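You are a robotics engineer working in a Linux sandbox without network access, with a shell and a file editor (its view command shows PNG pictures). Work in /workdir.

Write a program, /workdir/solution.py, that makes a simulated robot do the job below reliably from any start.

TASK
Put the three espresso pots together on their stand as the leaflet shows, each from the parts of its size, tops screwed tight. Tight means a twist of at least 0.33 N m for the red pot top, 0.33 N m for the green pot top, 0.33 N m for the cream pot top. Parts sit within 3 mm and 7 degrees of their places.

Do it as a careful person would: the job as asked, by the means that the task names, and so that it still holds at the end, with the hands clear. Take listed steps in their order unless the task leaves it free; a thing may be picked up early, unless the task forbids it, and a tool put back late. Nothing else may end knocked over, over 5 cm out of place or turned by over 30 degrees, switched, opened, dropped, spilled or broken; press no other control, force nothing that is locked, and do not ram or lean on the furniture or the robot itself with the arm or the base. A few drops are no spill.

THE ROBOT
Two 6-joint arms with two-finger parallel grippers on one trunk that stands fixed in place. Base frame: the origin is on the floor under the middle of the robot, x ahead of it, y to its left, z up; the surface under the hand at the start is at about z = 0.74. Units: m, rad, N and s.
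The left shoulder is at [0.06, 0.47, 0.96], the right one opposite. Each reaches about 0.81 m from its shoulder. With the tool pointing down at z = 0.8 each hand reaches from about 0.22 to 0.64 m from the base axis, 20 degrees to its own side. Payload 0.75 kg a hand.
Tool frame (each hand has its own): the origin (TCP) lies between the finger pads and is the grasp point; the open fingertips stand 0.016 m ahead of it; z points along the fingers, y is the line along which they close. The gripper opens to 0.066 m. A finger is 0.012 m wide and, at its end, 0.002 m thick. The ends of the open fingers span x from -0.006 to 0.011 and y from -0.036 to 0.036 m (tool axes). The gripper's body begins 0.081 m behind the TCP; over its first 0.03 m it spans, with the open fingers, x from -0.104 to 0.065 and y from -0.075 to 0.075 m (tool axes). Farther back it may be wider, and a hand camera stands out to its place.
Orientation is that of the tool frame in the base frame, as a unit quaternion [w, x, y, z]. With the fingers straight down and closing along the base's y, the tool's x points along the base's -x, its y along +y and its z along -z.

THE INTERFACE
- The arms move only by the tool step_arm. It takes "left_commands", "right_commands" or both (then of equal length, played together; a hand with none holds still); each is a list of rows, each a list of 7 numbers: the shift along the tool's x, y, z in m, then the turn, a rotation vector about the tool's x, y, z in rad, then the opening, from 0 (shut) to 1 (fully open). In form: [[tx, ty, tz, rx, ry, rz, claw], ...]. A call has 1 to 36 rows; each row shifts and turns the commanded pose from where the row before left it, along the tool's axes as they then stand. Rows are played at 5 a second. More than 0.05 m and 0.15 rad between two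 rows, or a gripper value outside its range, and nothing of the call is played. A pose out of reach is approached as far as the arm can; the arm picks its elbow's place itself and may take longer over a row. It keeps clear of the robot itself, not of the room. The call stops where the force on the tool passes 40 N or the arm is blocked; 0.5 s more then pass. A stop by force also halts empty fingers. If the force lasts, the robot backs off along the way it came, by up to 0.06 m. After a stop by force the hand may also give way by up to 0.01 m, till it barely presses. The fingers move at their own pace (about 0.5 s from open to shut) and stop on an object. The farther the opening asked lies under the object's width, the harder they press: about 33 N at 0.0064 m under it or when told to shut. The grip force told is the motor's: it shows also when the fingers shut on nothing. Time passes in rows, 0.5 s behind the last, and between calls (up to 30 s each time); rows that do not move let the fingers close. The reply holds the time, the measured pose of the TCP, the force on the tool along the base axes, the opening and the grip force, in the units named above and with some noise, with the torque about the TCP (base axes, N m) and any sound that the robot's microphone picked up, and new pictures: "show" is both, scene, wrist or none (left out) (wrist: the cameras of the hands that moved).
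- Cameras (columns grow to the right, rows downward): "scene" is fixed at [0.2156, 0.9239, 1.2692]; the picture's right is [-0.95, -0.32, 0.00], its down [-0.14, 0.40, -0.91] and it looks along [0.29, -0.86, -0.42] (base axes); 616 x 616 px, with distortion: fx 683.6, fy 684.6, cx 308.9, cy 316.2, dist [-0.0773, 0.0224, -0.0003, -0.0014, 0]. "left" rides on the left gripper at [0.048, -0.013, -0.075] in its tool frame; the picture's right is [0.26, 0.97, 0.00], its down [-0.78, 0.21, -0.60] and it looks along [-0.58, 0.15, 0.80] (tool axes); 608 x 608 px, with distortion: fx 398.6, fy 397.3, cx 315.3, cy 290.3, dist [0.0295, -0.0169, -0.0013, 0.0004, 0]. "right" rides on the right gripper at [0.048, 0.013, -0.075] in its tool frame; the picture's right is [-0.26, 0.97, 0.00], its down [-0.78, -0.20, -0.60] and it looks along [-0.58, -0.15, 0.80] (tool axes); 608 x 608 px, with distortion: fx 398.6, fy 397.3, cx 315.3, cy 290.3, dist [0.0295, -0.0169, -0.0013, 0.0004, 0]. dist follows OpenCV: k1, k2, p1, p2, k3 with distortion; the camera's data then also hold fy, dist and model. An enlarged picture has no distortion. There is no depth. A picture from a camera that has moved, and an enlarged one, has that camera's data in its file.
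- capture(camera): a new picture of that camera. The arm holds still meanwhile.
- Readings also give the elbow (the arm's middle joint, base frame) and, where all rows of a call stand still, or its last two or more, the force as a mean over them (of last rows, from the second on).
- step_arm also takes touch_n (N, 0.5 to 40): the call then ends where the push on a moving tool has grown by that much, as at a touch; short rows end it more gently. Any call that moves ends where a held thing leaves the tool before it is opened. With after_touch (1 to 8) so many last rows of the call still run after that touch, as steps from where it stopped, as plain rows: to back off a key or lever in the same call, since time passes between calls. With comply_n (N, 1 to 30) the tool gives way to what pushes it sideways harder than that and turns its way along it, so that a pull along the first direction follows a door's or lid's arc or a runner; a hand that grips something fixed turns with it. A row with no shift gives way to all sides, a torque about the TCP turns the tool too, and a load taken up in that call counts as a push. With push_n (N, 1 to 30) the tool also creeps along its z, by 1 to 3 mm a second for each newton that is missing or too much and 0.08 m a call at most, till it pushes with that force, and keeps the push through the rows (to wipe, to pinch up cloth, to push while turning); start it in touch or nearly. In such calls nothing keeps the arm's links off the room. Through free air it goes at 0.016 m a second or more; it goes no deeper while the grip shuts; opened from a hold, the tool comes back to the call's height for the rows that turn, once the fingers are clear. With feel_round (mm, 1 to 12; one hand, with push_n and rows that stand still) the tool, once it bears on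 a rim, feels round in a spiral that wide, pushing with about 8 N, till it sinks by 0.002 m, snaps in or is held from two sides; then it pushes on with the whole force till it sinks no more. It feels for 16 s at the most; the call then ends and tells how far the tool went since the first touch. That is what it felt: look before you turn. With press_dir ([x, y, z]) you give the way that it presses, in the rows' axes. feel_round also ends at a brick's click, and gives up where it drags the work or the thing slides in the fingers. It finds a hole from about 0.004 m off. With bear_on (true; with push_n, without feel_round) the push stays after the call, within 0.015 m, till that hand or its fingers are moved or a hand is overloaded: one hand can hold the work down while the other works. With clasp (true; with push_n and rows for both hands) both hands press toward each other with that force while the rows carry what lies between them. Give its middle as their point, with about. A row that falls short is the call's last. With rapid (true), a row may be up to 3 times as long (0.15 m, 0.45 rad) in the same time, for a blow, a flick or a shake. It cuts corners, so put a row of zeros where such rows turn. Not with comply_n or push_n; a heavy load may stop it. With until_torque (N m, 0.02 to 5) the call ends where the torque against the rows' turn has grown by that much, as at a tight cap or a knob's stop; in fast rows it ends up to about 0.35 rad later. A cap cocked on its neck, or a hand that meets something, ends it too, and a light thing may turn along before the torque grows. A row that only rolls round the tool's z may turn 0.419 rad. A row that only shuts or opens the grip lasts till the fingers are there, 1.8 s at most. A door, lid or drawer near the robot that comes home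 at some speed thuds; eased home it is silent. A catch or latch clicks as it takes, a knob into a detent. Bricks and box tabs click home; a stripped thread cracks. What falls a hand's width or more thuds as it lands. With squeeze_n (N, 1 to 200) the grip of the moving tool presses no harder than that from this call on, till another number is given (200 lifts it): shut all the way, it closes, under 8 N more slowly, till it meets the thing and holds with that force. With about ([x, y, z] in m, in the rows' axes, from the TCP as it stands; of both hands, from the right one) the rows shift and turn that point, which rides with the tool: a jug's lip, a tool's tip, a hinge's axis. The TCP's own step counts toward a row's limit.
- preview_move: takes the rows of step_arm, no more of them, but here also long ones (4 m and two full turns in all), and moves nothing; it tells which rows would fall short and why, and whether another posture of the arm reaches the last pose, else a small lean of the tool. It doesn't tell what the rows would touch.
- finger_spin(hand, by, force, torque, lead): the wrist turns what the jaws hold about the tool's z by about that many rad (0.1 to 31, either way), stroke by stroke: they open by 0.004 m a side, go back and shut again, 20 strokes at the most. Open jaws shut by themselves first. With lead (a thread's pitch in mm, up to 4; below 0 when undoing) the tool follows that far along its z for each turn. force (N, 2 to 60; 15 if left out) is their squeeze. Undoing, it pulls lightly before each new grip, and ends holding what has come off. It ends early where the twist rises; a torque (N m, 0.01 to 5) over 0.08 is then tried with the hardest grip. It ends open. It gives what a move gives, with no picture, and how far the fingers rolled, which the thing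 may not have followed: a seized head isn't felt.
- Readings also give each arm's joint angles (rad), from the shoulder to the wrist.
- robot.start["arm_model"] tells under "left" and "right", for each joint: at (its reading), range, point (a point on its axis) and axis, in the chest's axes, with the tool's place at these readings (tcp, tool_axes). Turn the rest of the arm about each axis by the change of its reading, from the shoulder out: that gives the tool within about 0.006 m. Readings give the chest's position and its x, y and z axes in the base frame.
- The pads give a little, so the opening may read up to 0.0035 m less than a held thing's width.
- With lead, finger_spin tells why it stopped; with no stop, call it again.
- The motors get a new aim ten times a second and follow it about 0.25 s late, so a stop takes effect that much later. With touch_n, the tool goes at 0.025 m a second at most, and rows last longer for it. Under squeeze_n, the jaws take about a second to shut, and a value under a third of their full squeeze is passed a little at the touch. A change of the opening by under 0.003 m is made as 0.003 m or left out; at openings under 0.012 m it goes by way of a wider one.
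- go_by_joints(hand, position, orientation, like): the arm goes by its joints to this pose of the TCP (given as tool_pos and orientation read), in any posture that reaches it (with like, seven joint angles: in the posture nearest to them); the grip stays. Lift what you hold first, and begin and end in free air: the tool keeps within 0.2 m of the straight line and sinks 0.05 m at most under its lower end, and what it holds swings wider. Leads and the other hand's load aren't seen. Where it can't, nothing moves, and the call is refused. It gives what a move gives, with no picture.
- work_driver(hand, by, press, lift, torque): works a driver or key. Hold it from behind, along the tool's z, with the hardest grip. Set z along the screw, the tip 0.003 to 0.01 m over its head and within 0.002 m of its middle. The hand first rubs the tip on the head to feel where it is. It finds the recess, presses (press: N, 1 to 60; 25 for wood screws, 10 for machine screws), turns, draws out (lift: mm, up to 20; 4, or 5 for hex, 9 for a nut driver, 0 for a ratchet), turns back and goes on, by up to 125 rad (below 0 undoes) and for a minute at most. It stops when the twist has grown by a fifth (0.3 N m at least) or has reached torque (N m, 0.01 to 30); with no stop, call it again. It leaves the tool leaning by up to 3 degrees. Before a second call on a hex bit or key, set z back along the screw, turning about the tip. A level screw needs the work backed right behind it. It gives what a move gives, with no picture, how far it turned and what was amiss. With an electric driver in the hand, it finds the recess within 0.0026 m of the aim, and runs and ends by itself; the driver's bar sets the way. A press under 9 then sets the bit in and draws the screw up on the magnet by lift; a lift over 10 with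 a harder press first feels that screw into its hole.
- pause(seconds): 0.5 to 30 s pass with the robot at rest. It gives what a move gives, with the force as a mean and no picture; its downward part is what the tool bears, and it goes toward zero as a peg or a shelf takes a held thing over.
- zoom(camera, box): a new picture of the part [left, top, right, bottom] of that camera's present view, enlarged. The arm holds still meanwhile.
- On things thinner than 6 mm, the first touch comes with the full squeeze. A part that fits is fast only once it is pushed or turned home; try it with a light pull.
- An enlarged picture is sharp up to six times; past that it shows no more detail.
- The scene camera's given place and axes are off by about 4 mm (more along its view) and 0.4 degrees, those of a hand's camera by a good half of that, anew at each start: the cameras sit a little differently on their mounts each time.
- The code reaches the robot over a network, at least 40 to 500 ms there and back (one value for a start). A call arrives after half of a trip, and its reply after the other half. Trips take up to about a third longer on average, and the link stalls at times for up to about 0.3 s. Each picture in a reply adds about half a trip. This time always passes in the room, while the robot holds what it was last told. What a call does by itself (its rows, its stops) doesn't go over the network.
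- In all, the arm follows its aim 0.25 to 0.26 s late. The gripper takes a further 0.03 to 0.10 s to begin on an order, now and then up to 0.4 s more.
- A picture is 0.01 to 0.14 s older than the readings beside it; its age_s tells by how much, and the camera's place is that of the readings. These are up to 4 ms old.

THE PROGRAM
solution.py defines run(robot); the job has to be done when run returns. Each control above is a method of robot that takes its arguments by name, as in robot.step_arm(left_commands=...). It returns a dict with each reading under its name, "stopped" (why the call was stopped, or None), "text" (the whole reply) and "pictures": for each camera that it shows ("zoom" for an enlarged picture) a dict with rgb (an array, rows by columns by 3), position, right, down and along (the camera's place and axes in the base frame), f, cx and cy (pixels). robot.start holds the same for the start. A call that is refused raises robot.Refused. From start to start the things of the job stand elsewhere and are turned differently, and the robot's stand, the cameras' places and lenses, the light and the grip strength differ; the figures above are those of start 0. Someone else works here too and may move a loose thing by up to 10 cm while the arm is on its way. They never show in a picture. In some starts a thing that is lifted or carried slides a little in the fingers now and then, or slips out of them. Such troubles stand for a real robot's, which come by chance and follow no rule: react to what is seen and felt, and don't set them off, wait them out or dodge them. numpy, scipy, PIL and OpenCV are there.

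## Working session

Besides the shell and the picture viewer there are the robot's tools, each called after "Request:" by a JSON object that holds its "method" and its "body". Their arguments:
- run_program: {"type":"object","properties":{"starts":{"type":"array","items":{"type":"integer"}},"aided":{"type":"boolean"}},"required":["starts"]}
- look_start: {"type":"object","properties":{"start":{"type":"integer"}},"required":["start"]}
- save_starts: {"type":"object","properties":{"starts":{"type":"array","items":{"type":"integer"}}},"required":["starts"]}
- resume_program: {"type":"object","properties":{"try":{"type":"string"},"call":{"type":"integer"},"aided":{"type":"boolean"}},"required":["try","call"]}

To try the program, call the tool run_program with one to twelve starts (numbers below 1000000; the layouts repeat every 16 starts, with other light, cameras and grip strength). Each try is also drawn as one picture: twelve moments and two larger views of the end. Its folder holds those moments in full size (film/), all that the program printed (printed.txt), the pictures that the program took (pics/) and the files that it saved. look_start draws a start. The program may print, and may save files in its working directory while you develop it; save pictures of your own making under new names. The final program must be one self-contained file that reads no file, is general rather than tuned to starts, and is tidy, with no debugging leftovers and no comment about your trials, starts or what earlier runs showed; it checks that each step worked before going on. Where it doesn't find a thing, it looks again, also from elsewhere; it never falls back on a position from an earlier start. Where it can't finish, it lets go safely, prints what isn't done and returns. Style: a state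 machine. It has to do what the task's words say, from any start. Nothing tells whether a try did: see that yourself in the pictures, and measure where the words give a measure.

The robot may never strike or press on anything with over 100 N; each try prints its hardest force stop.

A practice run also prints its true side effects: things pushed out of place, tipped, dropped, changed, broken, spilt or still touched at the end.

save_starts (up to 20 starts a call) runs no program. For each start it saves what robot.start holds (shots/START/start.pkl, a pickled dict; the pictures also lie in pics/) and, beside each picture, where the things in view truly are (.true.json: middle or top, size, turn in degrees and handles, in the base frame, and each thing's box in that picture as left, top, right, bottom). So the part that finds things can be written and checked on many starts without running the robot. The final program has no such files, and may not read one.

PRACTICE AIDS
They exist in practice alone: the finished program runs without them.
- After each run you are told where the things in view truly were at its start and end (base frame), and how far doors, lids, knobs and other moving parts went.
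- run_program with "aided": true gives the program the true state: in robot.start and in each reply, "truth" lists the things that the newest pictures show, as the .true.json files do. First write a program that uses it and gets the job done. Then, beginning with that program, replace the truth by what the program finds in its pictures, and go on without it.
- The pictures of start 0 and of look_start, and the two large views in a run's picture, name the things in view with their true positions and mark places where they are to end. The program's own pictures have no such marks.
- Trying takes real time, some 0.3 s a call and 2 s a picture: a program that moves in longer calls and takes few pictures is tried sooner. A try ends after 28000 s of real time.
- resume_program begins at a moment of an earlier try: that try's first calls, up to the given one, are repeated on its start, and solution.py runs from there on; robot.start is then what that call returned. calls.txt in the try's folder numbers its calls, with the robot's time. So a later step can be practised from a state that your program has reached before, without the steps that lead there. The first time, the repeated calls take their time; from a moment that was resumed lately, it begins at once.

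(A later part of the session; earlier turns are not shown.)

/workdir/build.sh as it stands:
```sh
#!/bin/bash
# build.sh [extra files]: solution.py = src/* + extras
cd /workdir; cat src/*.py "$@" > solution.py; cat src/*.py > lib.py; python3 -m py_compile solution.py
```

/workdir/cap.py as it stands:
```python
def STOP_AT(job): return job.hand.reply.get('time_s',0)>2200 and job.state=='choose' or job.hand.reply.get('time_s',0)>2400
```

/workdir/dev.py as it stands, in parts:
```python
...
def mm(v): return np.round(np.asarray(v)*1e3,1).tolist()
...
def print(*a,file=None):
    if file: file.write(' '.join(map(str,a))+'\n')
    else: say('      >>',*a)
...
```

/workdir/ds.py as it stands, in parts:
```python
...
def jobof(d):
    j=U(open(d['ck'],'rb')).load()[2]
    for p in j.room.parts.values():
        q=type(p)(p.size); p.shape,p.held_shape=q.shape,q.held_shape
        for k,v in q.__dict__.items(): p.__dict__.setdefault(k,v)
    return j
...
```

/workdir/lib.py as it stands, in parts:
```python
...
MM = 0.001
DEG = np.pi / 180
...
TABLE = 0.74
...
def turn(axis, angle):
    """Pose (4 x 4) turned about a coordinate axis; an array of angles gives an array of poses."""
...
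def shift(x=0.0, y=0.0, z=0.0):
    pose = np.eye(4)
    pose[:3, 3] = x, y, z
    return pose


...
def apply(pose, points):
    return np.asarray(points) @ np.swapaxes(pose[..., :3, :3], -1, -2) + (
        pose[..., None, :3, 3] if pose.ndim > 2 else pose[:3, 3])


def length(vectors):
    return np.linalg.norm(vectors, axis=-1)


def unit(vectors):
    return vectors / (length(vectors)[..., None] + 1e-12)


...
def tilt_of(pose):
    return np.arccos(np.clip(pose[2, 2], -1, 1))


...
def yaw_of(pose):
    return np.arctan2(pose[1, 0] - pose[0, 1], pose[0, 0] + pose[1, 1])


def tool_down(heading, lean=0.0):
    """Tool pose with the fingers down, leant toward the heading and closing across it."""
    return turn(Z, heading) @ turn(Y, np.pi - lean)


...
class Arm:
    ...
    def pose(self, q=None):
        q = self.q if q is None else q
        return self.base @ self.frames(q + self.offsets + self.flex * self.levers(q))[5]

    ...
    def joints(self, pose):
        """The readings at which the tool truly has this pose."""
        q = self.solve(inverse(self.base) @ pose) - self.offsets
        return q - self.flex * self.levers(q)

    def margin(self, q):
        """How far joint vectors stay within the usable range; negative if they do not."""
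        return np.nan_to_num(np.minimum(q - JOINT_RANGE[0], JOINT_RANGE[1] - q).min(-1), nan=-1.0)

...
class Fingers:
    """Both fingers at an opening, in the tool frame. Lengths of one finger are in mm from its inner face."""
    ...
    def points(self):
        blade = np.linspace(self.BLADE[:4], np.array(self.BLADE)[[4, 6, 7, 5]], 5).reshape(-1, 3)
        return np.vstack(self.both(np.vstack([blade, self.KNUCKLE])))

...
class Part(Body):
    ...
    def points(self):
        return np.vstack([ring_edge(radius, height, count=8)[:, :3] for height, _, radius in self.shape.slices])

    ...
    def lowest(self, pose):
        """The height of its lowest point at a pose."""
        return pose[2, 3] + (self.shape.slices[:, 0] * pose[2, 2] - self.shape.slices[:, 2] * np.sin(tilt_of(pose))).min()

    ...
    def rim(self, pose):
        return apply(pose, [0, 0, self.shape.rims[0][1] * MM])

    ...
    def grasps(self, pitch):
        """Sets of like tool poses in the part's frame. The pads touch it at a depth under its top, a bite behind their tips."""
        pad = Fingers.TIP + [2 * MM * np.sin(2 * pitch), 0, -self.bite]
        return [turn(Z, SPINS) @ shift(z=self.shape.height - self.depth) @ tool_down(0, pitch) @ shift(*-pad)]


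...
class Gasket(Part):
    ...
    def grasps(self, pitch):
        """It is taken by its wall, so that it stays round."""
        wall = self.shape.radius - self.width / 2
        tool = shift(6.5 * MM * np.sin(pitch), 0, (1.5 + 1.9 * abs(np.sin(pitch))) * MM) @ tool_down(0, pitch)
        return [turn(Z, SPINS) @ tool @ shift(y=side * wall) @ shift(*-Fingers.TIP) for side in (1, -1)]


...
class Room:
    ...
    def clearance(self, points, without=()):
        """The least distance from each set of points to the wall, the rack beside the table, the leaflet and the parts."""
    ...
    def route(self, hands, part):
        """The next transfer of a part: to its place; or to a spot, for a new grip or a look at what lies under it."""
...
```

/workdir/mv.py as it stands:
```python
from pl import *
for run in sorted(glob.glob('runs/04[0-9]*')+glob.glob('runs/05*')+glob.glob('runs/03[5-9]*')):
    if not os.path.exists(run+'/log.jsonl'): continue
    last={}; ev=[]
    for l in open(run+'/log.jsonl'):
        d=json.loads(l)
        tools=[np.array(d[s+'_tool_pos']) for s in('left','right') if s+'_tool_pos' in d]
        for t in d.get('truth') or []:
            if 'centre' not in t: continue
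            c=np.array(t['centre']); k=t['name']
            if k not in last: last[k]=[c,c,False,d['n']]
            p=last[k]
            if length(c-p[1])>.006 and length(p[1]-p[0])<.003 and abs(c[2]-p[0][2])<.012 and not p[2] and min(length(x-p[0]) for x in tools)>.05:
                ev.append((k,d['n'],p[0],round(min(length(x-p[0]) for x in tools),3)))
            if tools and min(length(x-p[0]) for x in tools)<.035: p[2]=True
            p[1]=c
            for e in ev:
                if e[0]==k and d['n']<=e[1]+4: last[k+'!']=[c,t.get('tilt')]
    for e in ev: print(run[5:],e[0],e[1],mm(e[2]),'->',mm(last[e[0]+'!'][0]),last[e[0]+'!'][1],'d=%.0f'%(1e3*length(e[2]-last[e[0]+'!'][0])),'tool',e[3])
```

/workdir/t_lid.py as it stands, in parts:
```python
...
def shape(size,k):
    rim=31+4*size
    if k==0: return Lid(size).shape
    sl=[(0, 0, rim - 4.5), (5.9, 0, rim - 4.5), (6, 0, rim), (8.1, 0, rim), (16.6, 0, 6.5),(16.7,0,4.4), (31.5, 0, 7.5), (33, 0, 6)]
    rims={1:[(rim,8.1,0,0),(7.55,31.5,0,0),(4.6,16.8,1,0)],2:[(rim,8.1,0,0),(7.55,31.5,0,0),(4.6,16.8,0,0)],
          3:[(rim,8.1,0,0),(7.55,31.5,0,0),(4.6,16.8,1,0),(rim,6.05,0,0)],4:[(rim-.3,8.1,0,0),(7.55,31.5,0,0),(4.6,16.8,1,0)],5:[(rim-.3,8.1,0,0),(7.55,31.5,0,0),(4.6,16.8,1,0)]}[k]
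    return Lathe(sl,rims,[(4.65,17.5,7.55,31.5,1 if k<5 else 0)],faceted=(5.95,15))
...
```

```bash
cd /workdir; grep -n -B3 -A22 "medium basket is not where" runs/056_start105/dev.txt | cut -c1-170; cat k4.py; cat k3.py; sed -n 1,58p src/20_arm.py; ls runs/056_start105 | grep -E "inspect|locate"
```

```text
86-      offset [0.0, 0.0, 0.0] choose True True TRUE [0.0, 1.0, 0.0] tilt 0 yaw -27.0 (0)
87-233 == approach medium basket right cost 0.92 final True pitch 0.70 at [727.9, -296.8, 738.7]
88-      examined 236 medium basket n178 sup 0.14 [-4.3, -29.5, 12.2] tilt 11.3
89:      >> The medium basket is not where it was.
90-      !! locate None open 66.0
91-236   locate
92-      cpu 56 s
93-      >> No hand can take the medium basket where it is seen.
94-242   inspect
95-      examined 244 medium basket n174 sup 0.73 [0.0, -0.2, 2.5] tilt 63.1
96-      >> No hand can take the medium basket where it is seen.
97-      !! locate None open 66.0
98-244   locate
99-      cpu 48 s
100-250 == approach large basket right cost 4.33 final False pitch 0.85 at [753.1, -480.9, 738.7]
101-      examined 252 large basket n154 sup 0.81 [0.2, -1.3, 1.3] tilt 0.2
102-252   align
103-      flat_fit 254 large basket n163 sup 0.75 [-0.9, -0.6, 0.5] tilt 0.2
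104-254   take
105-      unsettled 258 263 [-1.9, -0.2, -2.3, -0.8, -2.6, -2.0]
106-      open 58.4 of 59.5
107-266   carry
108-      held_fit 268 large basket n140 sup 0.75 [-0.2, -0.0, 0.4] tilt 0.4
109-268   lower
110-      held_fit 270 large basket n139 sup 0.72 [-0.6, -0.1, 0.1] tilt 0.3
111-      settled 270 277 True [0.4, 0.2, -3.6]
from ds import *
import time
for ck in ['050_start80/ck0225_locate.pkl','050_start86/ck0241_locate.pkl','049_start71/ck0221_locate.pkl']:
    j=jobof(dict(ck='runs/'+ck)); p=j.part; room=j.room; print(ck,'leaflet',mm(room.leaflet[:3,3]),yaw_of(room.leaflet)/DEG,'axis',np.round(p.pose[:3,2],2))
    for h in j.hands[1:]:
        for pitch in p.PITCHES:
            G=p.grasps(pitch)[0]; P=p.pose@G; q=h.joints(np.stack([P,shift(z=30*MM)@P])); m=h.margin(q); ok=m[0]>-0.01
            if ok.any():
                gap=room.hand_clearance(P[ok],p.width+14*MM,[p],min(p.lowest(p.pose)-2*MM,BOARD+8*MM))
                k=np.argmax(gap+np.minimum(m[1][ok],0)); print('  %.2f n%d'%(pitch,ok.sum()),'best gap %.1f'%(gap[k]*1e3),'margins',np.round(m[:,ok][:,k],2),'tool z',np.round(P[ok][k][:3,2],2))
from ds import *
import re
for run in sorted(glob.glob('runs/050*')+glob.glob('runs/049*')):
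    txt=open(run+'/dev.txt').read().split('\n'); seen=set()
    for i,l in enumerate(txt):
        if 'o hand can take' in l:
            nxt=next(x for x in txt[i:] if re.match(r'\d+ ',x)); n=int(nxt.split()[0])
            cks=[c for c in sorted(glob.glob(run+'/ck*.pkl'),key=os.path.getmtime) if int(os.path.basename(c)[2:6])==n and ('locate' in c or 'recover' in c)]
            if not cks: continue
            j=jobof(dict(ck=cks[0])); p=j.part; T=truths(run)[n][0]
            key=(p.name,tuple(np.round(p.pose[:3,3],2)))
            if key in seen: continue
            seen.add(key)
            t=T.get(tname(p)); mid=apply(p.pose,[0,0,p.shape.height/2])
            print(cks[0][5:],p.name,'at',mm(mid),'tilt %.0f'%(tilt_of(p.pose)/DEG),'true',mm(t[0]),t[1])


# ---------------------------------------------------------------- the arms

UPPER_ARM, FOREARM, HAND, ELBOW_BEND = 0.3059, 0.3001, 0.1998, 0.196
FULL_OPENING = 66 * MM
REAL_JOINTS = [0, 1, 3, 4, 5, 6]
JOINT_RANGE = np.array([[-3.0, -1.7, 0.5, -2.95, 0.17, -3.0], [3.0, 1.205, 3.0, 2.95, 2.14, 3.0]])
LAG = np.array([[-2, 0, -7, -1, -5, -2], [2, 6, 1, 1, -1, 2]]) * 1e-3
SHOULDER_LAG_PER_LEVER = np.array([-0.09, -0.025])
STIFFNESS = np.array([170, 275, 280, 75, 75, 14.0])
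STEP_DOUBT = np.array([1.2, 1.5, 2.5, 2, 2.5, 3]) * 1e-3
REVERSAL_DOUBT = np.array([1.6, 9, 4, 2.2, 3.2, 3.5]) * 1e-3


class Arm:
    """Kinematics of one arm, and moves that allow for the sag and friction of its soft joints.

    Joint vectors are as the motors read them. Poses are true ones: they include the joint
    offsets, the flex and the base's misplacement that the calibration has found.
    """

    def __init__(self, robot, side):
        self.robot, self.side = robot, side
        self.mirror = -1 if side == "left" else 1
        self.signs = np.array([self.mirror, 1, 1, self.mirror, 1, self.mirror])
        start = robot.start
        self.shoulder = np.add(start["arm_model"][side]["point"][1], start["chest position"])
        self.offsets, self.flex, self.base = np.zeros(6), np.zeros(6), np.eye(4)
        self.trim = np.zeros(6)
        self.rising = np.ones(6, bool)
        self.claw = 1.0
        self.read(start)
        self.aim, self.lately = self.q.copy(), self.q
        tool = self.frames(self.q)[5]
        self.mount = inverse(tool) @ camera_pose(start["pictures"][side])

    def frames(self, q):
        """The frame of each joint; the last is the tool's."""
        q = np.asarray(q)
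        waist = shift(*self.shoulder) @ turn(Z, q[..., 0])
        upper = waist @ turn(Y, q[..., 1] + ELBOW_BEND)
        fore = upper @ shift(z=UPPER_ARM) @ turn(Y, q[..., 2] - ELBOW_BEND)
        roll = fore @ shift(z=FOREARM) @ turn(Z, q[..., 3])
        wrist = roll @ turn(Y, q[..., 4])
        return waist, upper, fore, roll, wrist, wrist @ shift(z=HAND) @ turn(Z, q[..., 5])

    def jacobian(self, q, point=(0, 0, 0)):
        """Motion of a point of the tool, and the tool's turn, per radian of each joint."""
        frames = self.frames(q)
        tip = (frames[5] @ shift(*point))[..., :3, 3]
        axes = np.stack([f[..., :3, k] for f, k in zip(frames, (Z, Y, Y, Z, Y, Z))], -2)
        levers = tip[..., None, :] - np.stack([f[..., :3, 3] for f in frames], -2)
        return np.swapaxes(np.concatenate([np.cross(axes, levers), axes], -1), -1, -2)

    def levers(self, q):
        return -self.jacobian(q)[..., 2, :]

ck0236_locate.pkl
ck0242_inspect.pkl
ck0244_locate.pkl
ck0302_inspect.pkl
ck0305_inspect.pkl
ck0307_locate.pkl
ck0313_inspect.pkl
ck0315_inspect.pkl
ck0317_locate.pkl
ck0323_inspect.pkl
ck0325_inspect.pkl
```

```bash
cd /workdir; cat src/40_shapes.py | sed -n 1,156p
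```

```text
# ---------------------------------------------------------------- shapes

class Fingers:
    """Both fingers at an opening, in the tool frame. Lengths of one finger are in mm from its inner face."""

    TIP, COLOUR = np.array([3.0, 0, 16]) * MM, np.array([1.07, 1, 0.89])
    BLADE = [(-1.8, 0, 16), (7.8, 0, 16), (7.8, 2.2, 16), (-1.8, 2.2, 16),
             (-19, 4.7, -32), (-19, 23, -32), (22, 4.7, -32), (18, 23, -32)]
    KNUCKLE = [(x, y, z) for y in (6.5, 27) for x, z in ((-19, -32), (16, -32), (24, -42), (28, -54), (20, -70), (-27, -58))]

    def __init__(self, opening):
        self.opening = opening

    def both(self, points):
        points = np.array(points) * MM + [0, self.opening / 2, 0]
        return points, points * [1, -1, 1]

    def hulls(self, margin=0.7 * MM):
        return [hull + margin * np.sign(hull - hull.mean(0)) for hull in self.both(self.BLADE) + self.both(self.KNUCKLE)]

    def ends(self):
        return np.vstack(self.both(np.linspace(self.BLADE[0:4:3], self.BLADE[1:3], 3).reshape(-1, 3)))

    def points(self):
        blade = np.linspace(self.BLADE[:4], np.array(self.BLADE)[[4, 6, 7, 5]], 5).reshape(-1, 3)
        return np.vstack(self.both(np.vstack([blade, self.KNUCKLE])))

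    def edges(self, eye):
        corners = self.both([(4.7, 0, 16), (-0.7, 0, 16), (-2.6, 0.2, 13.7), (-18.3, 4.56, -30),
                             (8.42, 2.95, 14), (13.25, 13.42, -10)])
        return np.vstack([edge for side, c in zip((1, -1), corners) for edge in (
            line_edge(c[0], c[1], (0, -side, 1), 10), line_edge(c[2], c[3], (-1, -side, 0), 30),
            line_edge(c[4], c[5], (0, side, 1), 30))])


class Body:
    """A shape at a pose."""

    def __init__(self, shape, pose):
        self.shape, self.pose = shape, pose

    def genuine(self, pose, view, hiders):
        """Whether what has its outline at this pose also has its surface."""
        return True


class Ring:
    """A ring seat of the stand; the origin lies on the deck in its middle."""

    TOP, WALL, BEVEL = 6 * MM, 4.5 * MM, 0.75 * MM
    faceted = 0, 0

    def __init__(self, size):
        self.radius, self.height = (37.6 + 4 * size) * MM, 0.0

    def edges(self, eye):
        found = []
        for radius, facing in ((self.radius, 1), (self.radius - self.WALL, -1)):
            for height, upward in ((self.TOP - self.BEVEL, 1), (self.BEVEL, -1)):
                ring = ring_edge(radius, height, upward=upward)
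                found.append(ring[facing * (unit(ring[:, :2]) * unit(eye - ring[:, :3])[:, :2]).sum(1) > 0.15])
        return np.vstack(found)


class Stand:
    """The board with its three ring seats; the origin lies under its middle."""

    HALF, DECK = np.array([125, 108.5]) * MM, 12 * MM
    RINGS = [Ring(size) for size in range(3)]
    SEATS = np.array([(-72.0, -55.25, 12), (68.27, -53.25, 12), (0.17, 55.13, 12)]) * MM
    SPOTS = np.array([(-88, 70, 12), (88, 70, 12), (-3, -78, 12)]) * MM

    def edges(self, eye):
        found = [ring.edges(eye - seat) + np.r_[seat, np.zeros(6)] for ring, seat in zip(self.RINGS, self.SEATS)]
        corners = np.array([(1, 1), (-1, 1), (-1, -1), (1, -1)]) * (self.HALF - 0.6 * MM)
        for a, b in zip(corners, np.roll(corners, -1, 0)):
            outward = unit(a + b)
            if outward @ (eye[:2] - a) < 0:
                found.append(line_edge([*a, self.DECK], [*b, self.DECK], [*outward, 0], 40))
        return np.vstack(found)


class Leaflet:
    """The leaning card; the origin lies under the middle of its lower edge."""

    FACE = shift(z=4 * MM) @ turn(Y, 30 * DEG)
    HALF_WIDTH, HEIGHT = 211 * MM, 300 * MM
    CORNERS = apply(FACE, np.array([(0, 1, 1), (0, 1, 0), (0, -1, 0), (0, -1, 1)]) * [0, HALF_WIDTH, HEIGHT])

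    def edges(self, eye):
        return np.vstack([line_edge(a, b, count=40) for a, b in zip(self.CORNERS, self.CORNERS[1:])])


class Lathe:
    """A part that is round or ten-sided about its z axis, with the origin under its middle.

    All is given in mm. slices: (height, inner radius, outer radius) from bottom to top;
    faceted: the heights between which it is ten-sided; rims: (radius, height, outward, upward)
    as for ring_edge; flanks: (radius, height, radius, height, outward) of walls seen in outline;
    ribs: (radius, height, radius, height) of the edges between the ten sides.
    """

    def __init__(self, slices, rims, flanks=(), faceted=(0, 0), ribs=()):
        self.slices, self.faceted = np.array(slices) * MM, np.array(faceted) * MM
        self.rims, self.flanks = rims, flanks
        self.height, self.radius = self.slices[-1, 0], self.slices[:, 2].max()
        self.levels = np.unique(np.r_[self.slices[:, 0], np.arange(0, self.height, 4 * MM)])
        corners = turn(Z, np.arange(10) * np.pi / 5)[:, :3, :3] * MM
        self.rings = np.vstack(
            [ring_edge(r * MM, z * MM, outward, upward, 10 * self.is_faceted(z * MM), 60 if r > 10 else 24 if r > 6 else 16)
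             for r, z, outward, upward in rims]
            + [line_edge(corner @ [r0, 0, z0], corner @ [r1, 0, z1], count=7) for r0, z0, r1, z1 in ribs for corner in corners])

    def is_faceted(self, height):
        return (height > self.faceted[0]) & (height < self.faceted[1])

    def walls(self, heights):
        return (np.interp(heights, self.slices[:, 0], self.slices[:, k]) for k in (1, 2))

    def depths(self, points):
        """How far under its top those points lie that are in line with its wall."""
        radius, (inner, outer) = length(points[..., :2]), self.walls(points[..., Z])
        return np.where((radius > inner - MM) & (radius < outer + MM), self.height - points[..., Z], -1)

    def hides(self, points, eye, margin):
        """Which points have this part between them and the eye."""
        rays = eye - points
        share = (self.levels - points[:, 2:]) / (rays[:, 2:] + 1e-9)
        passed, z = (share < 1) & (share * np.abs(rays[:, 2:]) > 0.3 * MM), self.levels
        if abs(eye[Z] - self.height / 2) < length(eye[:2]):
            abreast = -(points * rays)[:, :2].sum(1, keepdims=True) / (rays[:, :2] ** 2).sum(1, keepdims=True)
            more = abreast + np.linspace(-1, 1, 7) * self.radius / length(rays)[:, None]
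            heights = points[:, 2:] + more * rays[:, 2:]
            passed = np.hstack([passed, (more * length(rays)[:, None] > 3 * MM) & (heights > 0) & (heights < self.height)])
            share, z = np.hstack([share, more]), np.hstack([np.broadcast_to(z, share.shape), heights])
        x, y = (points[:, k:k + 1] + share * rays[:, k:k + 1] for k in (X, Y))
        facet = np.cos(wrapped(np.arctan2(y, x) - np.pi / 10, np.pi / 5)) / np.cos(np.pi / 10)
        radius = np.hypot(x, y) * np.where(self.is_faceted(z), facet, 1)
        inner, outer = self.walls(z)
        outside, within = passed & (radius > outer + margin), passed & (radius < inner - margin)
        starts_outside = np.hypot(points[:, 0], points[:, 1]) > np.mean([*self.walls(points[:, 2])], 0) + margin
        starts_outside &= points[:, 2] < self.height - 4 * MM
        return (passed & ~outside & ~within).any(1) | ((outside.any(1) | starts_outside) & within.any(1))

    def edges(self, eye):
        found = [self.rings]
        bearing, distance = np.arctan2(eye[1], eye[0]), np.hypot(eye[0], eye[1])
        for r0, z0, r1, z1, outward in self.flanks:
            cosine = (r0 * MM + (eye[2] - z0 * MM) * (r1 - r0) / (z1 - z0)) / (distance + 1e-9)
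            for angle in bearing + np.arccos(cosine) * np.array([1, -1]) if abs(cosine) < 1 else ():
                out = np.array([np.cos(angle), np.sin(angle), 0])
                found.append(line_edge((r0 * out + [0, 0, z0]) * MM, (r1 * out + [0, 0, z1]) * MM, outward * out, 10))
        found = np.vstack(found)
        return found[~self.hides(found[:, :3], eye, 0)]
```

```bash
cd /workdir; ./build.sh dev.py cap.py; cat > k9.py <<'E'
from ds import *
for ck in ['050_start80/ck0225_locate.pkl','050_start86/ck0241_locate.pkl','049_start71/ck0221_locate.pkl','056_start105/ck0244_locate.pkl']:
    j=jobof(dict(ck='runs/'+ck)); p=j.part; room=j.room; h=j.hands[1]
    f=p.rim(p.pose); s=p.pose[:3,3]; rad=unit((f-h.shoulder)[:2]); ax=p.pose[:2,2]
    print(ck,p.name,'flange',mm(f),'dist %.0f'%(length((f-h.shoulder)[:2])*1e3),'stem',mm(s),'%.0f'%(length((s-h.shoulder)[:2])*1e3),'axis vs radial %.0f'%(np.arctan2(rad[0]*ax[1]-rad[1]*ax[0],rad@ax)/DEG),'tilt %.0f'%(tilt_of(p.pose)/DEG),'cost',room.route(j.hands,p).cost,'leaflet',mm(room.leaflet[:3,3]),round(yaw_of(room.leaflet)/DEG))
E
python3 k9.py; python3 fo.py 056_start105 238 240 244; python3 mv.py 2>&1 | tail -30
```

```text
050_start80/ck0225_locate.pkl small basket flange [786.8, -342.2, 758.9] dist 738 stem [827.3, -347.8, 737.8] 777 axis vs radial 162 tilt 63 cost inf leaflet [726.6, -76.2, 740.7] 1
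050_start86/ck0241_locate.pkl small basket flange [807.9, -387.2, 764.9] dist 752 stem [782.0, -419.2, 744.4] 724 axis vs radial 45 tilt 64 cost inf leaflet [705.3, -62.5, 742.1] 4
049_start71/ck0221_locate.pkl small basket flange [758.1, -196.2, 783.3] dist 750 stem [758.1, -196.2, 737.3] 750 axis vs radial 0 tilt 0 cost 18.971925085875345 leaflet [778.7, 102.6, 740.6] -3
056_start105/ck0244_locate.pkl medium basket flange [763.4, -336.1, 768.4] dist 716 stem [796.0, -371.6, 743.9] 743 axis vs radial 122 tilt 63 cost inf leaflet [778.5, -16.0, 740.9] 10
043_start37 medium coffee basket 734 [557.0, -128.0, 759.0] -> [558.0, -148.0, 759.0] 75 d=20 tool 0.275
043_start37 medium gasket 734 [408.0, -348.0, 757.0] -> [386.0, -363.0, 757.0] 0 d=27 tool 0.134
043_start37 cream pot lid 734 [490.0, -260.0, 764.0] -> [476.0, -282.0, 764.0] 0 d=26 tool 0.147
043_start38 green pot lid 1384 [637.0, -632.0, 756.0] -> [701.0, -628.0, 756.0] 0 d=64 tool 0.076
048_start57 small coffee basket 231 [679.0, -105.0, 763.0] -> [746.0, -38.0, 754.0] 63 d=95 tool 0.087
049_start68 medium pot boiler 108 [701.0, 246.0, 769.0] -> [689.0, 339.0, 769.0] 0 d=94 tool 0.088
049_start76 red pot lid 971 [299.0, -56.0, 756.0] -> [323.0, -149.0, 756.0] 0 d=96 tool 0.067
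050_start80 small coffee basket 218 [712.0, -334.0, 763.0] -> [791.0, -345.0, 754.0] 63 d=80 tool 0.064
050_start82 small pot boiler 80 [785.0, 303.0, 765.0] -> [863.0, 247.0, 765.0] 0 d=96 tool 0.093
050_start83 small gasket 755 [408.0, -360.0, 757.0] -> [418.0, -348.0, 757.0] 0 d=16 tool 0.465
050_start83 small filter disc 755 [328.0, -448.0, 757.0] -> [345.0, -442.0, 757.0] 0 d=18 tool 0.546
050_start83 large gasket 755 [408.0, -272.0, 757.0] -> [411.0, -260.0, 757.0] 0 d=12 tool 0.386
050_start83 large filter disc 755 [328.0, -360.0, 757.0] -> [338.0, -354.0, 757.0] 0 d=12 tool 0.464
050_start83 cream pot lid 755 [490.0, -360.0, 764.0] -> [500.0, -341.0, 764.0] 0 d=21 tool 0.477
050_start86 small coffee basket 211 [704.0, -402.0, 763.0] -> [760.0, -456.0, 754.0] 63 d=78 tool 0.082
050_start87 large pot boiler 138 [422.0, 360.0, 781.0] -> [493.0, 337.0, 781.0] 0 d=75 tool 0.092
050_start93 small filter disc 255 [328.0, -398.0, 757.0] -> [322.0, -398.0, 757.0] 0 d=6 tool 0.103
050_start93 medium filter disc 255 [328.0, -222.0, 757.0] -> [322.0, -222.0, 757.0] 0 d=6 tool 0.115
050_start93 large filter disc 255 [328.0, -310.0, 757.0] -> [322.0, -310.0, 757.0] 0 d=6 tool 0.064
056_start101 small filter disc 318 [328.0, -348.0, 757.0] -> [320.0, -348.0, 757.0] 0 d=8 tool 0.104
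056_start101 red pot lid 318 [529.0, -399.0, 763.0] -> [523.0, -399.0, 763.0] 15 d=6 tool 0.183
056_start101 medium filter disc 318 [328.0, -172.0, 757.0] -> [321.0, -172.0, 757.0] 0 d=7 tool 0.123
056_start101 large filter disc 318 [328.0, -260.0, 757.0] -> [320.0, -260.0, 757.0] 0 d=8 tool 0.073
056_start101 cream pot lid 318 [490.0, -260.0, 764.0] -> [483.0, -260.0, 764.0] 0 d=7 tool 0.094
056_start105 medium coffee basket 235 [732.0, -290.0, 767.0] -> [784.0, -346.0, 756.0] 63 d=77 tool 0.09
056_start108 red pot lid 810 [299.0, -56.0, 756.0] -> [352.0, -45.0, 756.0] 0 d=54 tool 0.07
```

View /workdir/v/a.png

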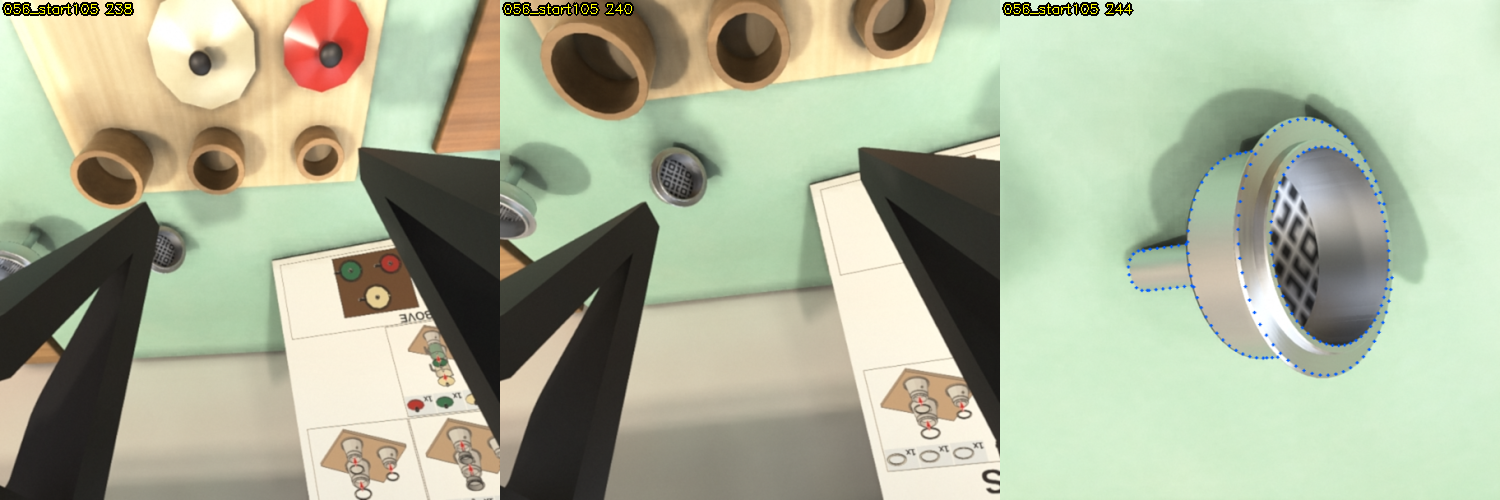

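```bash
cd /workdir; cat > k10.py <<'E'
from ds import *
def report(tag,h,room,p,P,opening):
    q=h.joints(np.stack([P,shift(z=30*MM)@P])); m=h.margin(q); ok=m[0]>-0.01
    if not ok.any(): print('  ',tag,'unreachable'); return
    P=P[ok]; m=m[:,ok]
    f,b=apply(P,Fingers(opening).points()),apply(P,room.BODY)
    g=np.array([room.clearance(f,[p])+3*MM,room.clearance(b),b[...,Z].min(-1)-TABLE,f[...,Z].min(-1)-TABLE])
    k=np.argmax(np.minimum(g.min(0),np.minimum(m[0],m[1])*0.2+2*MM))
    print('  ',tag,'n',ok.sum(),'gaps',mm(g[:,k]),'margins',np.round(m[:,k],2),'z',np.round(P[k][:3,Z],2),'y',np.round(P[k][:3,Y],2),'pitch',np.round(np.arccos(-(P[k][:3,Z]@p.pose[:3,Z])),2))
for ck in ['050_start80/ck0225_locate.pkl','050_start86/ck0241_locate.pkl','056_start105/ck0244_locate.pkl']:
    j=jobof(dict(ck='runs/'+ck)); p=j.part; room=j.room; h=j.hands[1]; print(ck,'lowest',mm(p.lowest(p.pose)))
    S=np.arange(90)*np.pi/45
    def G(point,pitches): return np.vstack([p.pose@turn(Z,S)@shift(*point)@tool_down(0,a)@shift(*-(Fingers.TIP-[0,0,bite])) for a in pitches])
    bite=7*MM; report('flange',h,room,p,G([0,0,p.shape.height-4*MM],np.arange(-36,37)/20),p.width+14*MM)
    report('coarse',h,room,p,np.vstack([p.pose@p.grasps(a)[0] for a in p.PITCHES]),p.width+14*MM)
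    report('flange narrow',h,room,p,G([0,0,p.shape.height-4*MM],np.arange(-36,37)/20),p.width+7*MM)
    for s in (1,-1): report('wall',h,room,p,G([0,s*(p.width/2-3*MM),p.shape.height-3*MM],np.arange(-12,13)/10),18*MM)
    bite=4*MM; report('stem',h,room,p,G([0,0,p.shape.height-37*MM],np.arange(-31,32)/10),22*MM)
E
python3 k10.py
```

```text
050_start80/ck0225_locate.pkl lowest 733.8
   flange unreachable
   coarse unreachable
   flange narrow unreachable
   wall n 20 gaps [21.1, 2.3, -1.0, 17.5] margins [-0.01 -0.02] z [ 0.89  0.08 -0.44] y [ 0.45 -0.11  0.89] pitch 0.2
   wall n 20 gaps [-2.0, -6.3, -1.3, -5.5] margins [-0.01  0.06] z [ 0.81  0.01 -0.59] y [0.38 0.76 0.53] pitch 0.2
   stem unreachable
050_start86/ck0241_locate.pkl lowest 740.4
   flange unreachable
   coarse unreachable
   flange narrow unreachable
   wall unreachable
   wall unreachable
   stem n 52 gaps [52.1, -0.6, 13.5, -2.5] margins [-0.    0.06] z [ 0.71  0.19 -0.68] y [-0.57  0.72 -0.4 ] pitch 1.8
056_start105/ck0244_locate.pkl lowest 739.9
   flange n 316 gaps [-6.4, -9.4, 38.1, -1.5] margins [0.   0.06] z [ 0.6   0.25 -0.76] y [-0.73 -0.23 -0.64] pitch 1.0
   coarse n 37 gaps [-2.9, -12.0, 24.3, -3.8] margins [0.07 0.13] z [ 0.68  0.27 -0.68] y [-0.68 -0.13 -0.72] pitch 1.0
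   flange narrow n 316 gaps [-4.2, -9.4, 38.1, 0.7] margins [0.   0.06] z [ 0.6   0.25 -0.76] y [-0.73 -0.23 -0.64] pitch 1.0
   wall n 168 gaps [1.3, 1.0, 40.6, 3.1] margins [0.   0.06] z [ 0.54  0.01 -0.84] y [-0.78 -0.37 -0.5 ] pitch 0.8
   wall n 166 gaps [-1.1, 1.0, 40.6, 3.1] margins [-0.    0.05] z [ 0.54  0.01 -0.84] y [0.78 0.37 0.5 ] pitch 0.8
   stem n 35 gaps [11.3, -9.7, 2.4, -1.4] margins [-0.    0.07] z [ 0.79 -0.02 -0.61] y [0.61 0.02 0.79] pitch 0.7
```

```bash
cd /workdir; grep -B9 -A7 "out of the" runs/056_start107/dev.txt | cut -c1-150 | head -130
```

```text
300 == approach medium gasket right cost 1.15 final True pitch 0.80 at [457.8, -403.6, 753.8]
      examined 302 medium gasket n120 sup 0.71 [-1.6, 1.4, 0.5] tilt 0.3
302   take
      unsettled 306 311 [-1.7, -0.5, -1.8, 9.3, 2.8, -7.5]
      open 3.5 of 4.5
313   carry
      held_fit 315 medium gasket n163 sup 0.57 [-12.8, -3.1, -10.1] tilt 32.1
      seat_fit 316 medium basket n78 sup 0.83 [0.2, 0.4, -0.2] tilt 0.0
316   lower
      >> In state lower: a pose is out of the right arm's reach
      !! recover None open 3.5
316   recover
319   carry
      held_fit 321 medium gasket n85 sup 0.59 [0.4, -0.5, -1.8] tilt 3.4
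      seat_fit 322 medium basket n98 sup 0.41 [-1.1, -0.7, 1.1] tilt 0.0
322   lower
      held_fit 324 medium gasket n160 sup 0.74 [1.6, 1.4, 0.0] tilt 1.4
--
      seat_fit 659 medium disc n60 sup 0.76 [-1.7, -0.7, -0.6] tilt 0.0
      seat_fit 659 medium boiler n104 sup 0.36 [-0.6, -0.2, 0.0] tilt 0.0
659 == approach medium top left cost 3.44 final True pitch 0.81 at [513.8, 482.1, 740.9]
      examined 661 medium top n181 sup 0.76 [-0.9, 0.8, 4.3] tilt 10.2
661   take
      open 5.4 of 2.6
669   carry
      held_fit 672 medium top n81 sup 0.74 [9.7, -2.4, 1.5] tilt 12.5
672   lower
      >> In state lower: a pose is out of the left arm's reach
      !! recover None open 5.4
672   recover
675   carry
      >> In state carry: a pose is out of the left arm's reach
      !! recover None open 5.4
675   recover
678   carry
      held_fit 680 medium top n76 sup 0.67 [-1.6, 9.4, -0.4] tilt 3.5
680   lower
      held_fit 682 medium top n77 sup 0.64 [-0.2, -0.0, 0.2] tilt 10.4
      settled 682 692 True [-0.3, 0.5, -4.1]
--
      seat_fit 701 medium disc n60 sup 0.80 [1.2, 0.6, -0.5] tilt 0.0
      seat_fit 701 medium boiler n111 sup 0.38 [-0.9, -0.6, 0.1] tilt 0.0
701 == approach medium top left cost 3.52 final True pitch 0.81 at [512.9, 482.9, 745.2]
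      examined 703 medium top n151 sup 0.82 [-0.1, 0.1, -1.0] tilt 9.9
703   take
      open 7.0 of 2.6
711   carry
      held_fit 713 medium top n63 sup 0.81 [1.2, 1.8, 3.1] tilt 7.4
713   lower
      >> In state lower: a pose is out of the left arm's reach
      !! recover None open 6.9
713   recover
716   carry
      >> In state carry: a pose is out of the left arm's reach
      !! recover None open 6.7
716   recover
719   carry
      held_fit 721 medium top n63 sup 0.77 [1.1, 2.2, 1.8] tilt 10.8
721   lower
      held_fit 723 medium top n63 sup 0.79 [0.0, 0.1, -0.0] tilt 9.6
      settled 723 724 True [0.2, 0.1, 1.3]
```

```bash
cd /workdir; sed -n 4,62p runs/056_start111/dev.txt | cut -c1-150; grep -B8 -A6 "not seen well" runs/056_start111/dev.txt | cut -c1-150; grep -B10 -A30 "small basket is not seen in" runs/056_start104/dev.txt | cut -c1-150
```

```text
      missing [] bare 35
77 == approach small boiler left cost 0.06 final True pitch 0.20 at [449.9, 285.0, 749.0]
      examined 79 small boiler n220 sup 0.53 [0.0, 0.8, 0.7] tilt 0.3
79   take
      open 45.2 of 45.3
85   carry
      held_fit 87 small boiler n198 sup 0.52 [-0.1, 0.0, 0.3] tilt 1.0
      seat_fit 88 ring n57 sup 0.65 [0.0, 0.7, 0.2] tilt 0.0
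88   lower
      held_fit 90 small boiler n198 sup 0.54 [0.0, 0.0, -0.1] tilt 0.2
      settled 90 95 True [0.5, -0.2, -2.1]
      sink 95 101 [0.8, -0.4, 4.1] q [-1.01  0.75  1.26 -0.01  0.96 -0.15]
103   verify
      examined 105 small boiler n217 sup 0.52 [0.2, -0.4, 3.3] tilt 1.2
      placed_fit 105 small boiler n217 sup 0.49 [0.7, -0.7, 3.0] tilt 1.6
      >> The small boiler does not sit well.
      offset [0.7, -0.7, 3.0] choose False True TRUE [1.0, -0.3, 0.0] tilt 0 yaw 58.0 (0)
105 == approach small boiler right cost 0.05 final True pitch 0.20 at [353.8, 0.5, 755.2]
      examined 108 small boiler n235 sup 0.53 [-0.7, 0.1, 2.2] tilt 1.5
108   align
      flat_fit 110 small boiler n222 sup 0.53 [0.6, 0.4, -2.0] tilt 1.2
110   take
      open 45.2 of 45.3
116   carry
      held_fit 118 small boiler n181 sup 0.53 [1.1, 1.6, -0.7] tilt 1.7
      seat_fit 119 ring n59 sup 0.68 [-1.1, -1.1, -0.3] tilt 0.0
119   lower
      held_fit 121 small boiler n181 sup 0.53 [0.0, -0.1, 0.0] tilt 0.3
      settled 121 125 True [0.3, -0.0, -4.9]
      sink 125 130 [0.8, 1.0, 3.5] q [1.   0.76 1.24 0.03 1.   0.06]
132   verify
      examined 134 small boiler n221 sup 0.54 [0.8, 1.6, 3.5] tilt 1.1
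      placed_fit 134 small boiler n220 sup 0.50 [1.4, 2.0, 3.2] tilt 1.8
      >> The small boiler does not sit well.
      offset [1.4, 2.0, 3.2] choose False True TRUE [0.0, 1.7, 0.0] tilt 0 yaw 54.0 (0)
134 == approach small boiler left cost 0.13 final True pitch 0.20 at [353.4, 2.2, 755.1]
      examined 137 small boiler n220 sup 0.50 [0.2, 0.4, 0.1] tilt 1.3
137   take
      unsettled 142 147 [0.9, 0.5, -1.6, -8.0, -14.6, 5.9]
      open 44.8 of 45.3
149   carry
      held_fit 151 small boiler n200 sup 0.50 [0.2, -1.2, 0.1] tilt 1.4
      seat_fit 152 ring n62 sup 0.66 [1.7, 0.4, 0.4] tilt 0.1
152   lower
      held_fit 154 small boiler n200 sup 0.50 [0.1, 0.0, -0.0] tilt 0.3
      settled 154 155 True [0.4, 0.1, 0.6]
      sink 155 162 [0.2, -0.6, 3.5] q [-0.97  0.78  1.2  -0.16  1.05  0.65]
164   verify
      examined 166 small boiler n222 sup 0.48 [0.4, -0.5, 3.1] tilt 1.3
      placed_fit 166 small boiler n222 sup 0.48 [0.4, -0.6, 3.1] tilt 1.4
      >> The small boiler does not sit well.
      offset [0.4, -0.6, 3.1] choose False True TRUE [1.0, -1.3, 0.0] tilt 0 yaw 56.0 (0)
166 == approach medium boiler left cost 0.41 final True pitch 0.50 at [563.7, 318.9, 746.7]
      examined 168 medium boiler n203 sup 0.48 [-1.3, 1.7, 1.2] tilt 0.4
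168   take
      open 53.2 of 53.3
174   carry
      held_fit 176 medium boiler n138 sup 0.47 [-0.7, 0.6, 0.3] tilt 0.9
      seat_fit 177 ring n37 sup 0.75 [0.6, 0.6, 0.0] tilt 0.0
805 == approach large top left cost 0.02 final True pitch 0.11 at [565.7, 532.8, 736.1]
      examined 807 large top n118 sup 0.40 [-0.2, 2.8, -1.4] tilt 0.8
807   align
      flat_fit 809 large top n125 sup 0.19 [1.1, -1.0, 0.9] tilt 0.4
809   take
      open 2.4 of 2.6
817   carry
      held_fit 819 large top n75 sup 0.20 [-0.5, 0.2, -0.2] tilt 1.5
      >> In state carry: the large top is not seen well in the fingers
      !! recover None open 2.4
819   recover
822   carry
      held_fit 824 large top n74 sup 0.19 [-0.4, 0.3, 0.1] tilt 1.7
      >> In state carry: the large top is not seen well in the fingers
      !! recover None open 2.4
824   recover
827   carry
      held_fit 829 large top n68 sup 0.73 [-4.0, -1.2, 4.4] tilt 3.6
829   lower
      held_fit 831 large top n66 sup 0.68 [-0.4, -2.1, 1.1] tilt 1.6
      settled 205 207 False [0.4, -3.1, 9.8]
207   lower
      held_fit 209 small basket n120 sup 0.53 [0.6, -0.4, 0.3] tilt 0.9
      settled 209 211 False [-0.1, -6.4, 21.2]
211   lower
      held_fit 213 small basket n119 sup 0.60 [0.4, -0.3, 0.2] tilt 2.0
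      settled 213 215 False [-4.2, -4.1, 30.2]
217   verify
      examined 219 small basket n0 sup 0.00 [-14.0, -14.0, 0.0] tilt 0.0
      placed_fit 219 small basket n0 sup 0.00 [-3.0, -3.0, 0.0] tilt 0.0
      >> The small basket is not seen in its place.
      offset [0.0, 0.0, 0.0] verify False True TRUE [-4.0, -2.0, 12.0] tilt 24 yaw 9.0 (0)
219   verify
      examined 221 small basket n141 sup 0.36 [-5.7, -5.9, 16.7] tilt 13.6
      placed_fit 221 small basket n141 sup 0.64 [-9.1, -5.9, 13.5] tilt 22.1
      offset [-9.1, -5.9, 13.5] unhook False True TRUE [-4.0, -2.0, 12.0] tilt 24 yaw 9.0 (0)
221   unhook
      unsettled 223 225 [3.0, 8.5, -25.4, 44.6, 37.1, 43.6]
      unsettled 226 228 [1.7, 7.6, -29.2, 33.0, 48.3, 49.6]
232   verify
      examined 234 small basket n142 sup 0.42 [-6.2, -5.1, 17.2] tilt 14.2
      placed_fit 234 small basket n146 sup 0.65 [-9.3, -6.1, 14.2] tilt 23.5
      offset [-9.3, -6.1, 14.2] unhook False True TRUE [-4.0, -2.0, 12.0] tilt 24 yaw 9.0 (0)
234   unhook
      unsettled 236 238 [6.2, 8.8, -25.2, 64.7, 58.7, 35.3]
      unsettled 239 241 [0.3, 6.3, -32.0, 29.1, 60.1, 34.6]
245   verify
      examined 247 small basket n142 sup 0.43 [-6.6, -5.2, 17.1] tilt 14.3
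      placed_fit 247 small basket n144 sup 0.62 [-9.0, -5.7, 13.6] tilt 22.1
      offset [-9.0, -5.7, 13.6] unhook False True TRUE [-4.0, -2.0, 12.0] tilt 24 yaw 9.0 (0)
247   unhook
      unsettled 249 251 [3.9, 7.8, -26.7, 53.7, 59.4, 41.1]
      unsettled 252 254 [3.7, 9.2, -28.5, 39.2, 36.7, 43.2]
258   verify
      examined 260 small basket n142 sup 0.43 [-6.5, -5.5, 16.7] tilt 14.3
      placed_fit 260 small basket n143 sup 0.63 [-9.1, -5.6, 13.3] tilt 22.2
      offset [-9.1, -5.6, 13.3] unhook False True TRUE [-4.0, -2.0, 12.0] tilt 24 yaw 9.0 (0)
260   unhook
      unsettled 262 264 [8.0, 9.4, -27.0, 67.9, 49.3, 39.6]
      unsettled 265 267 [2.0, 7.6, -28.5, 40.1, 48.1, 42.4]
271   verify
```

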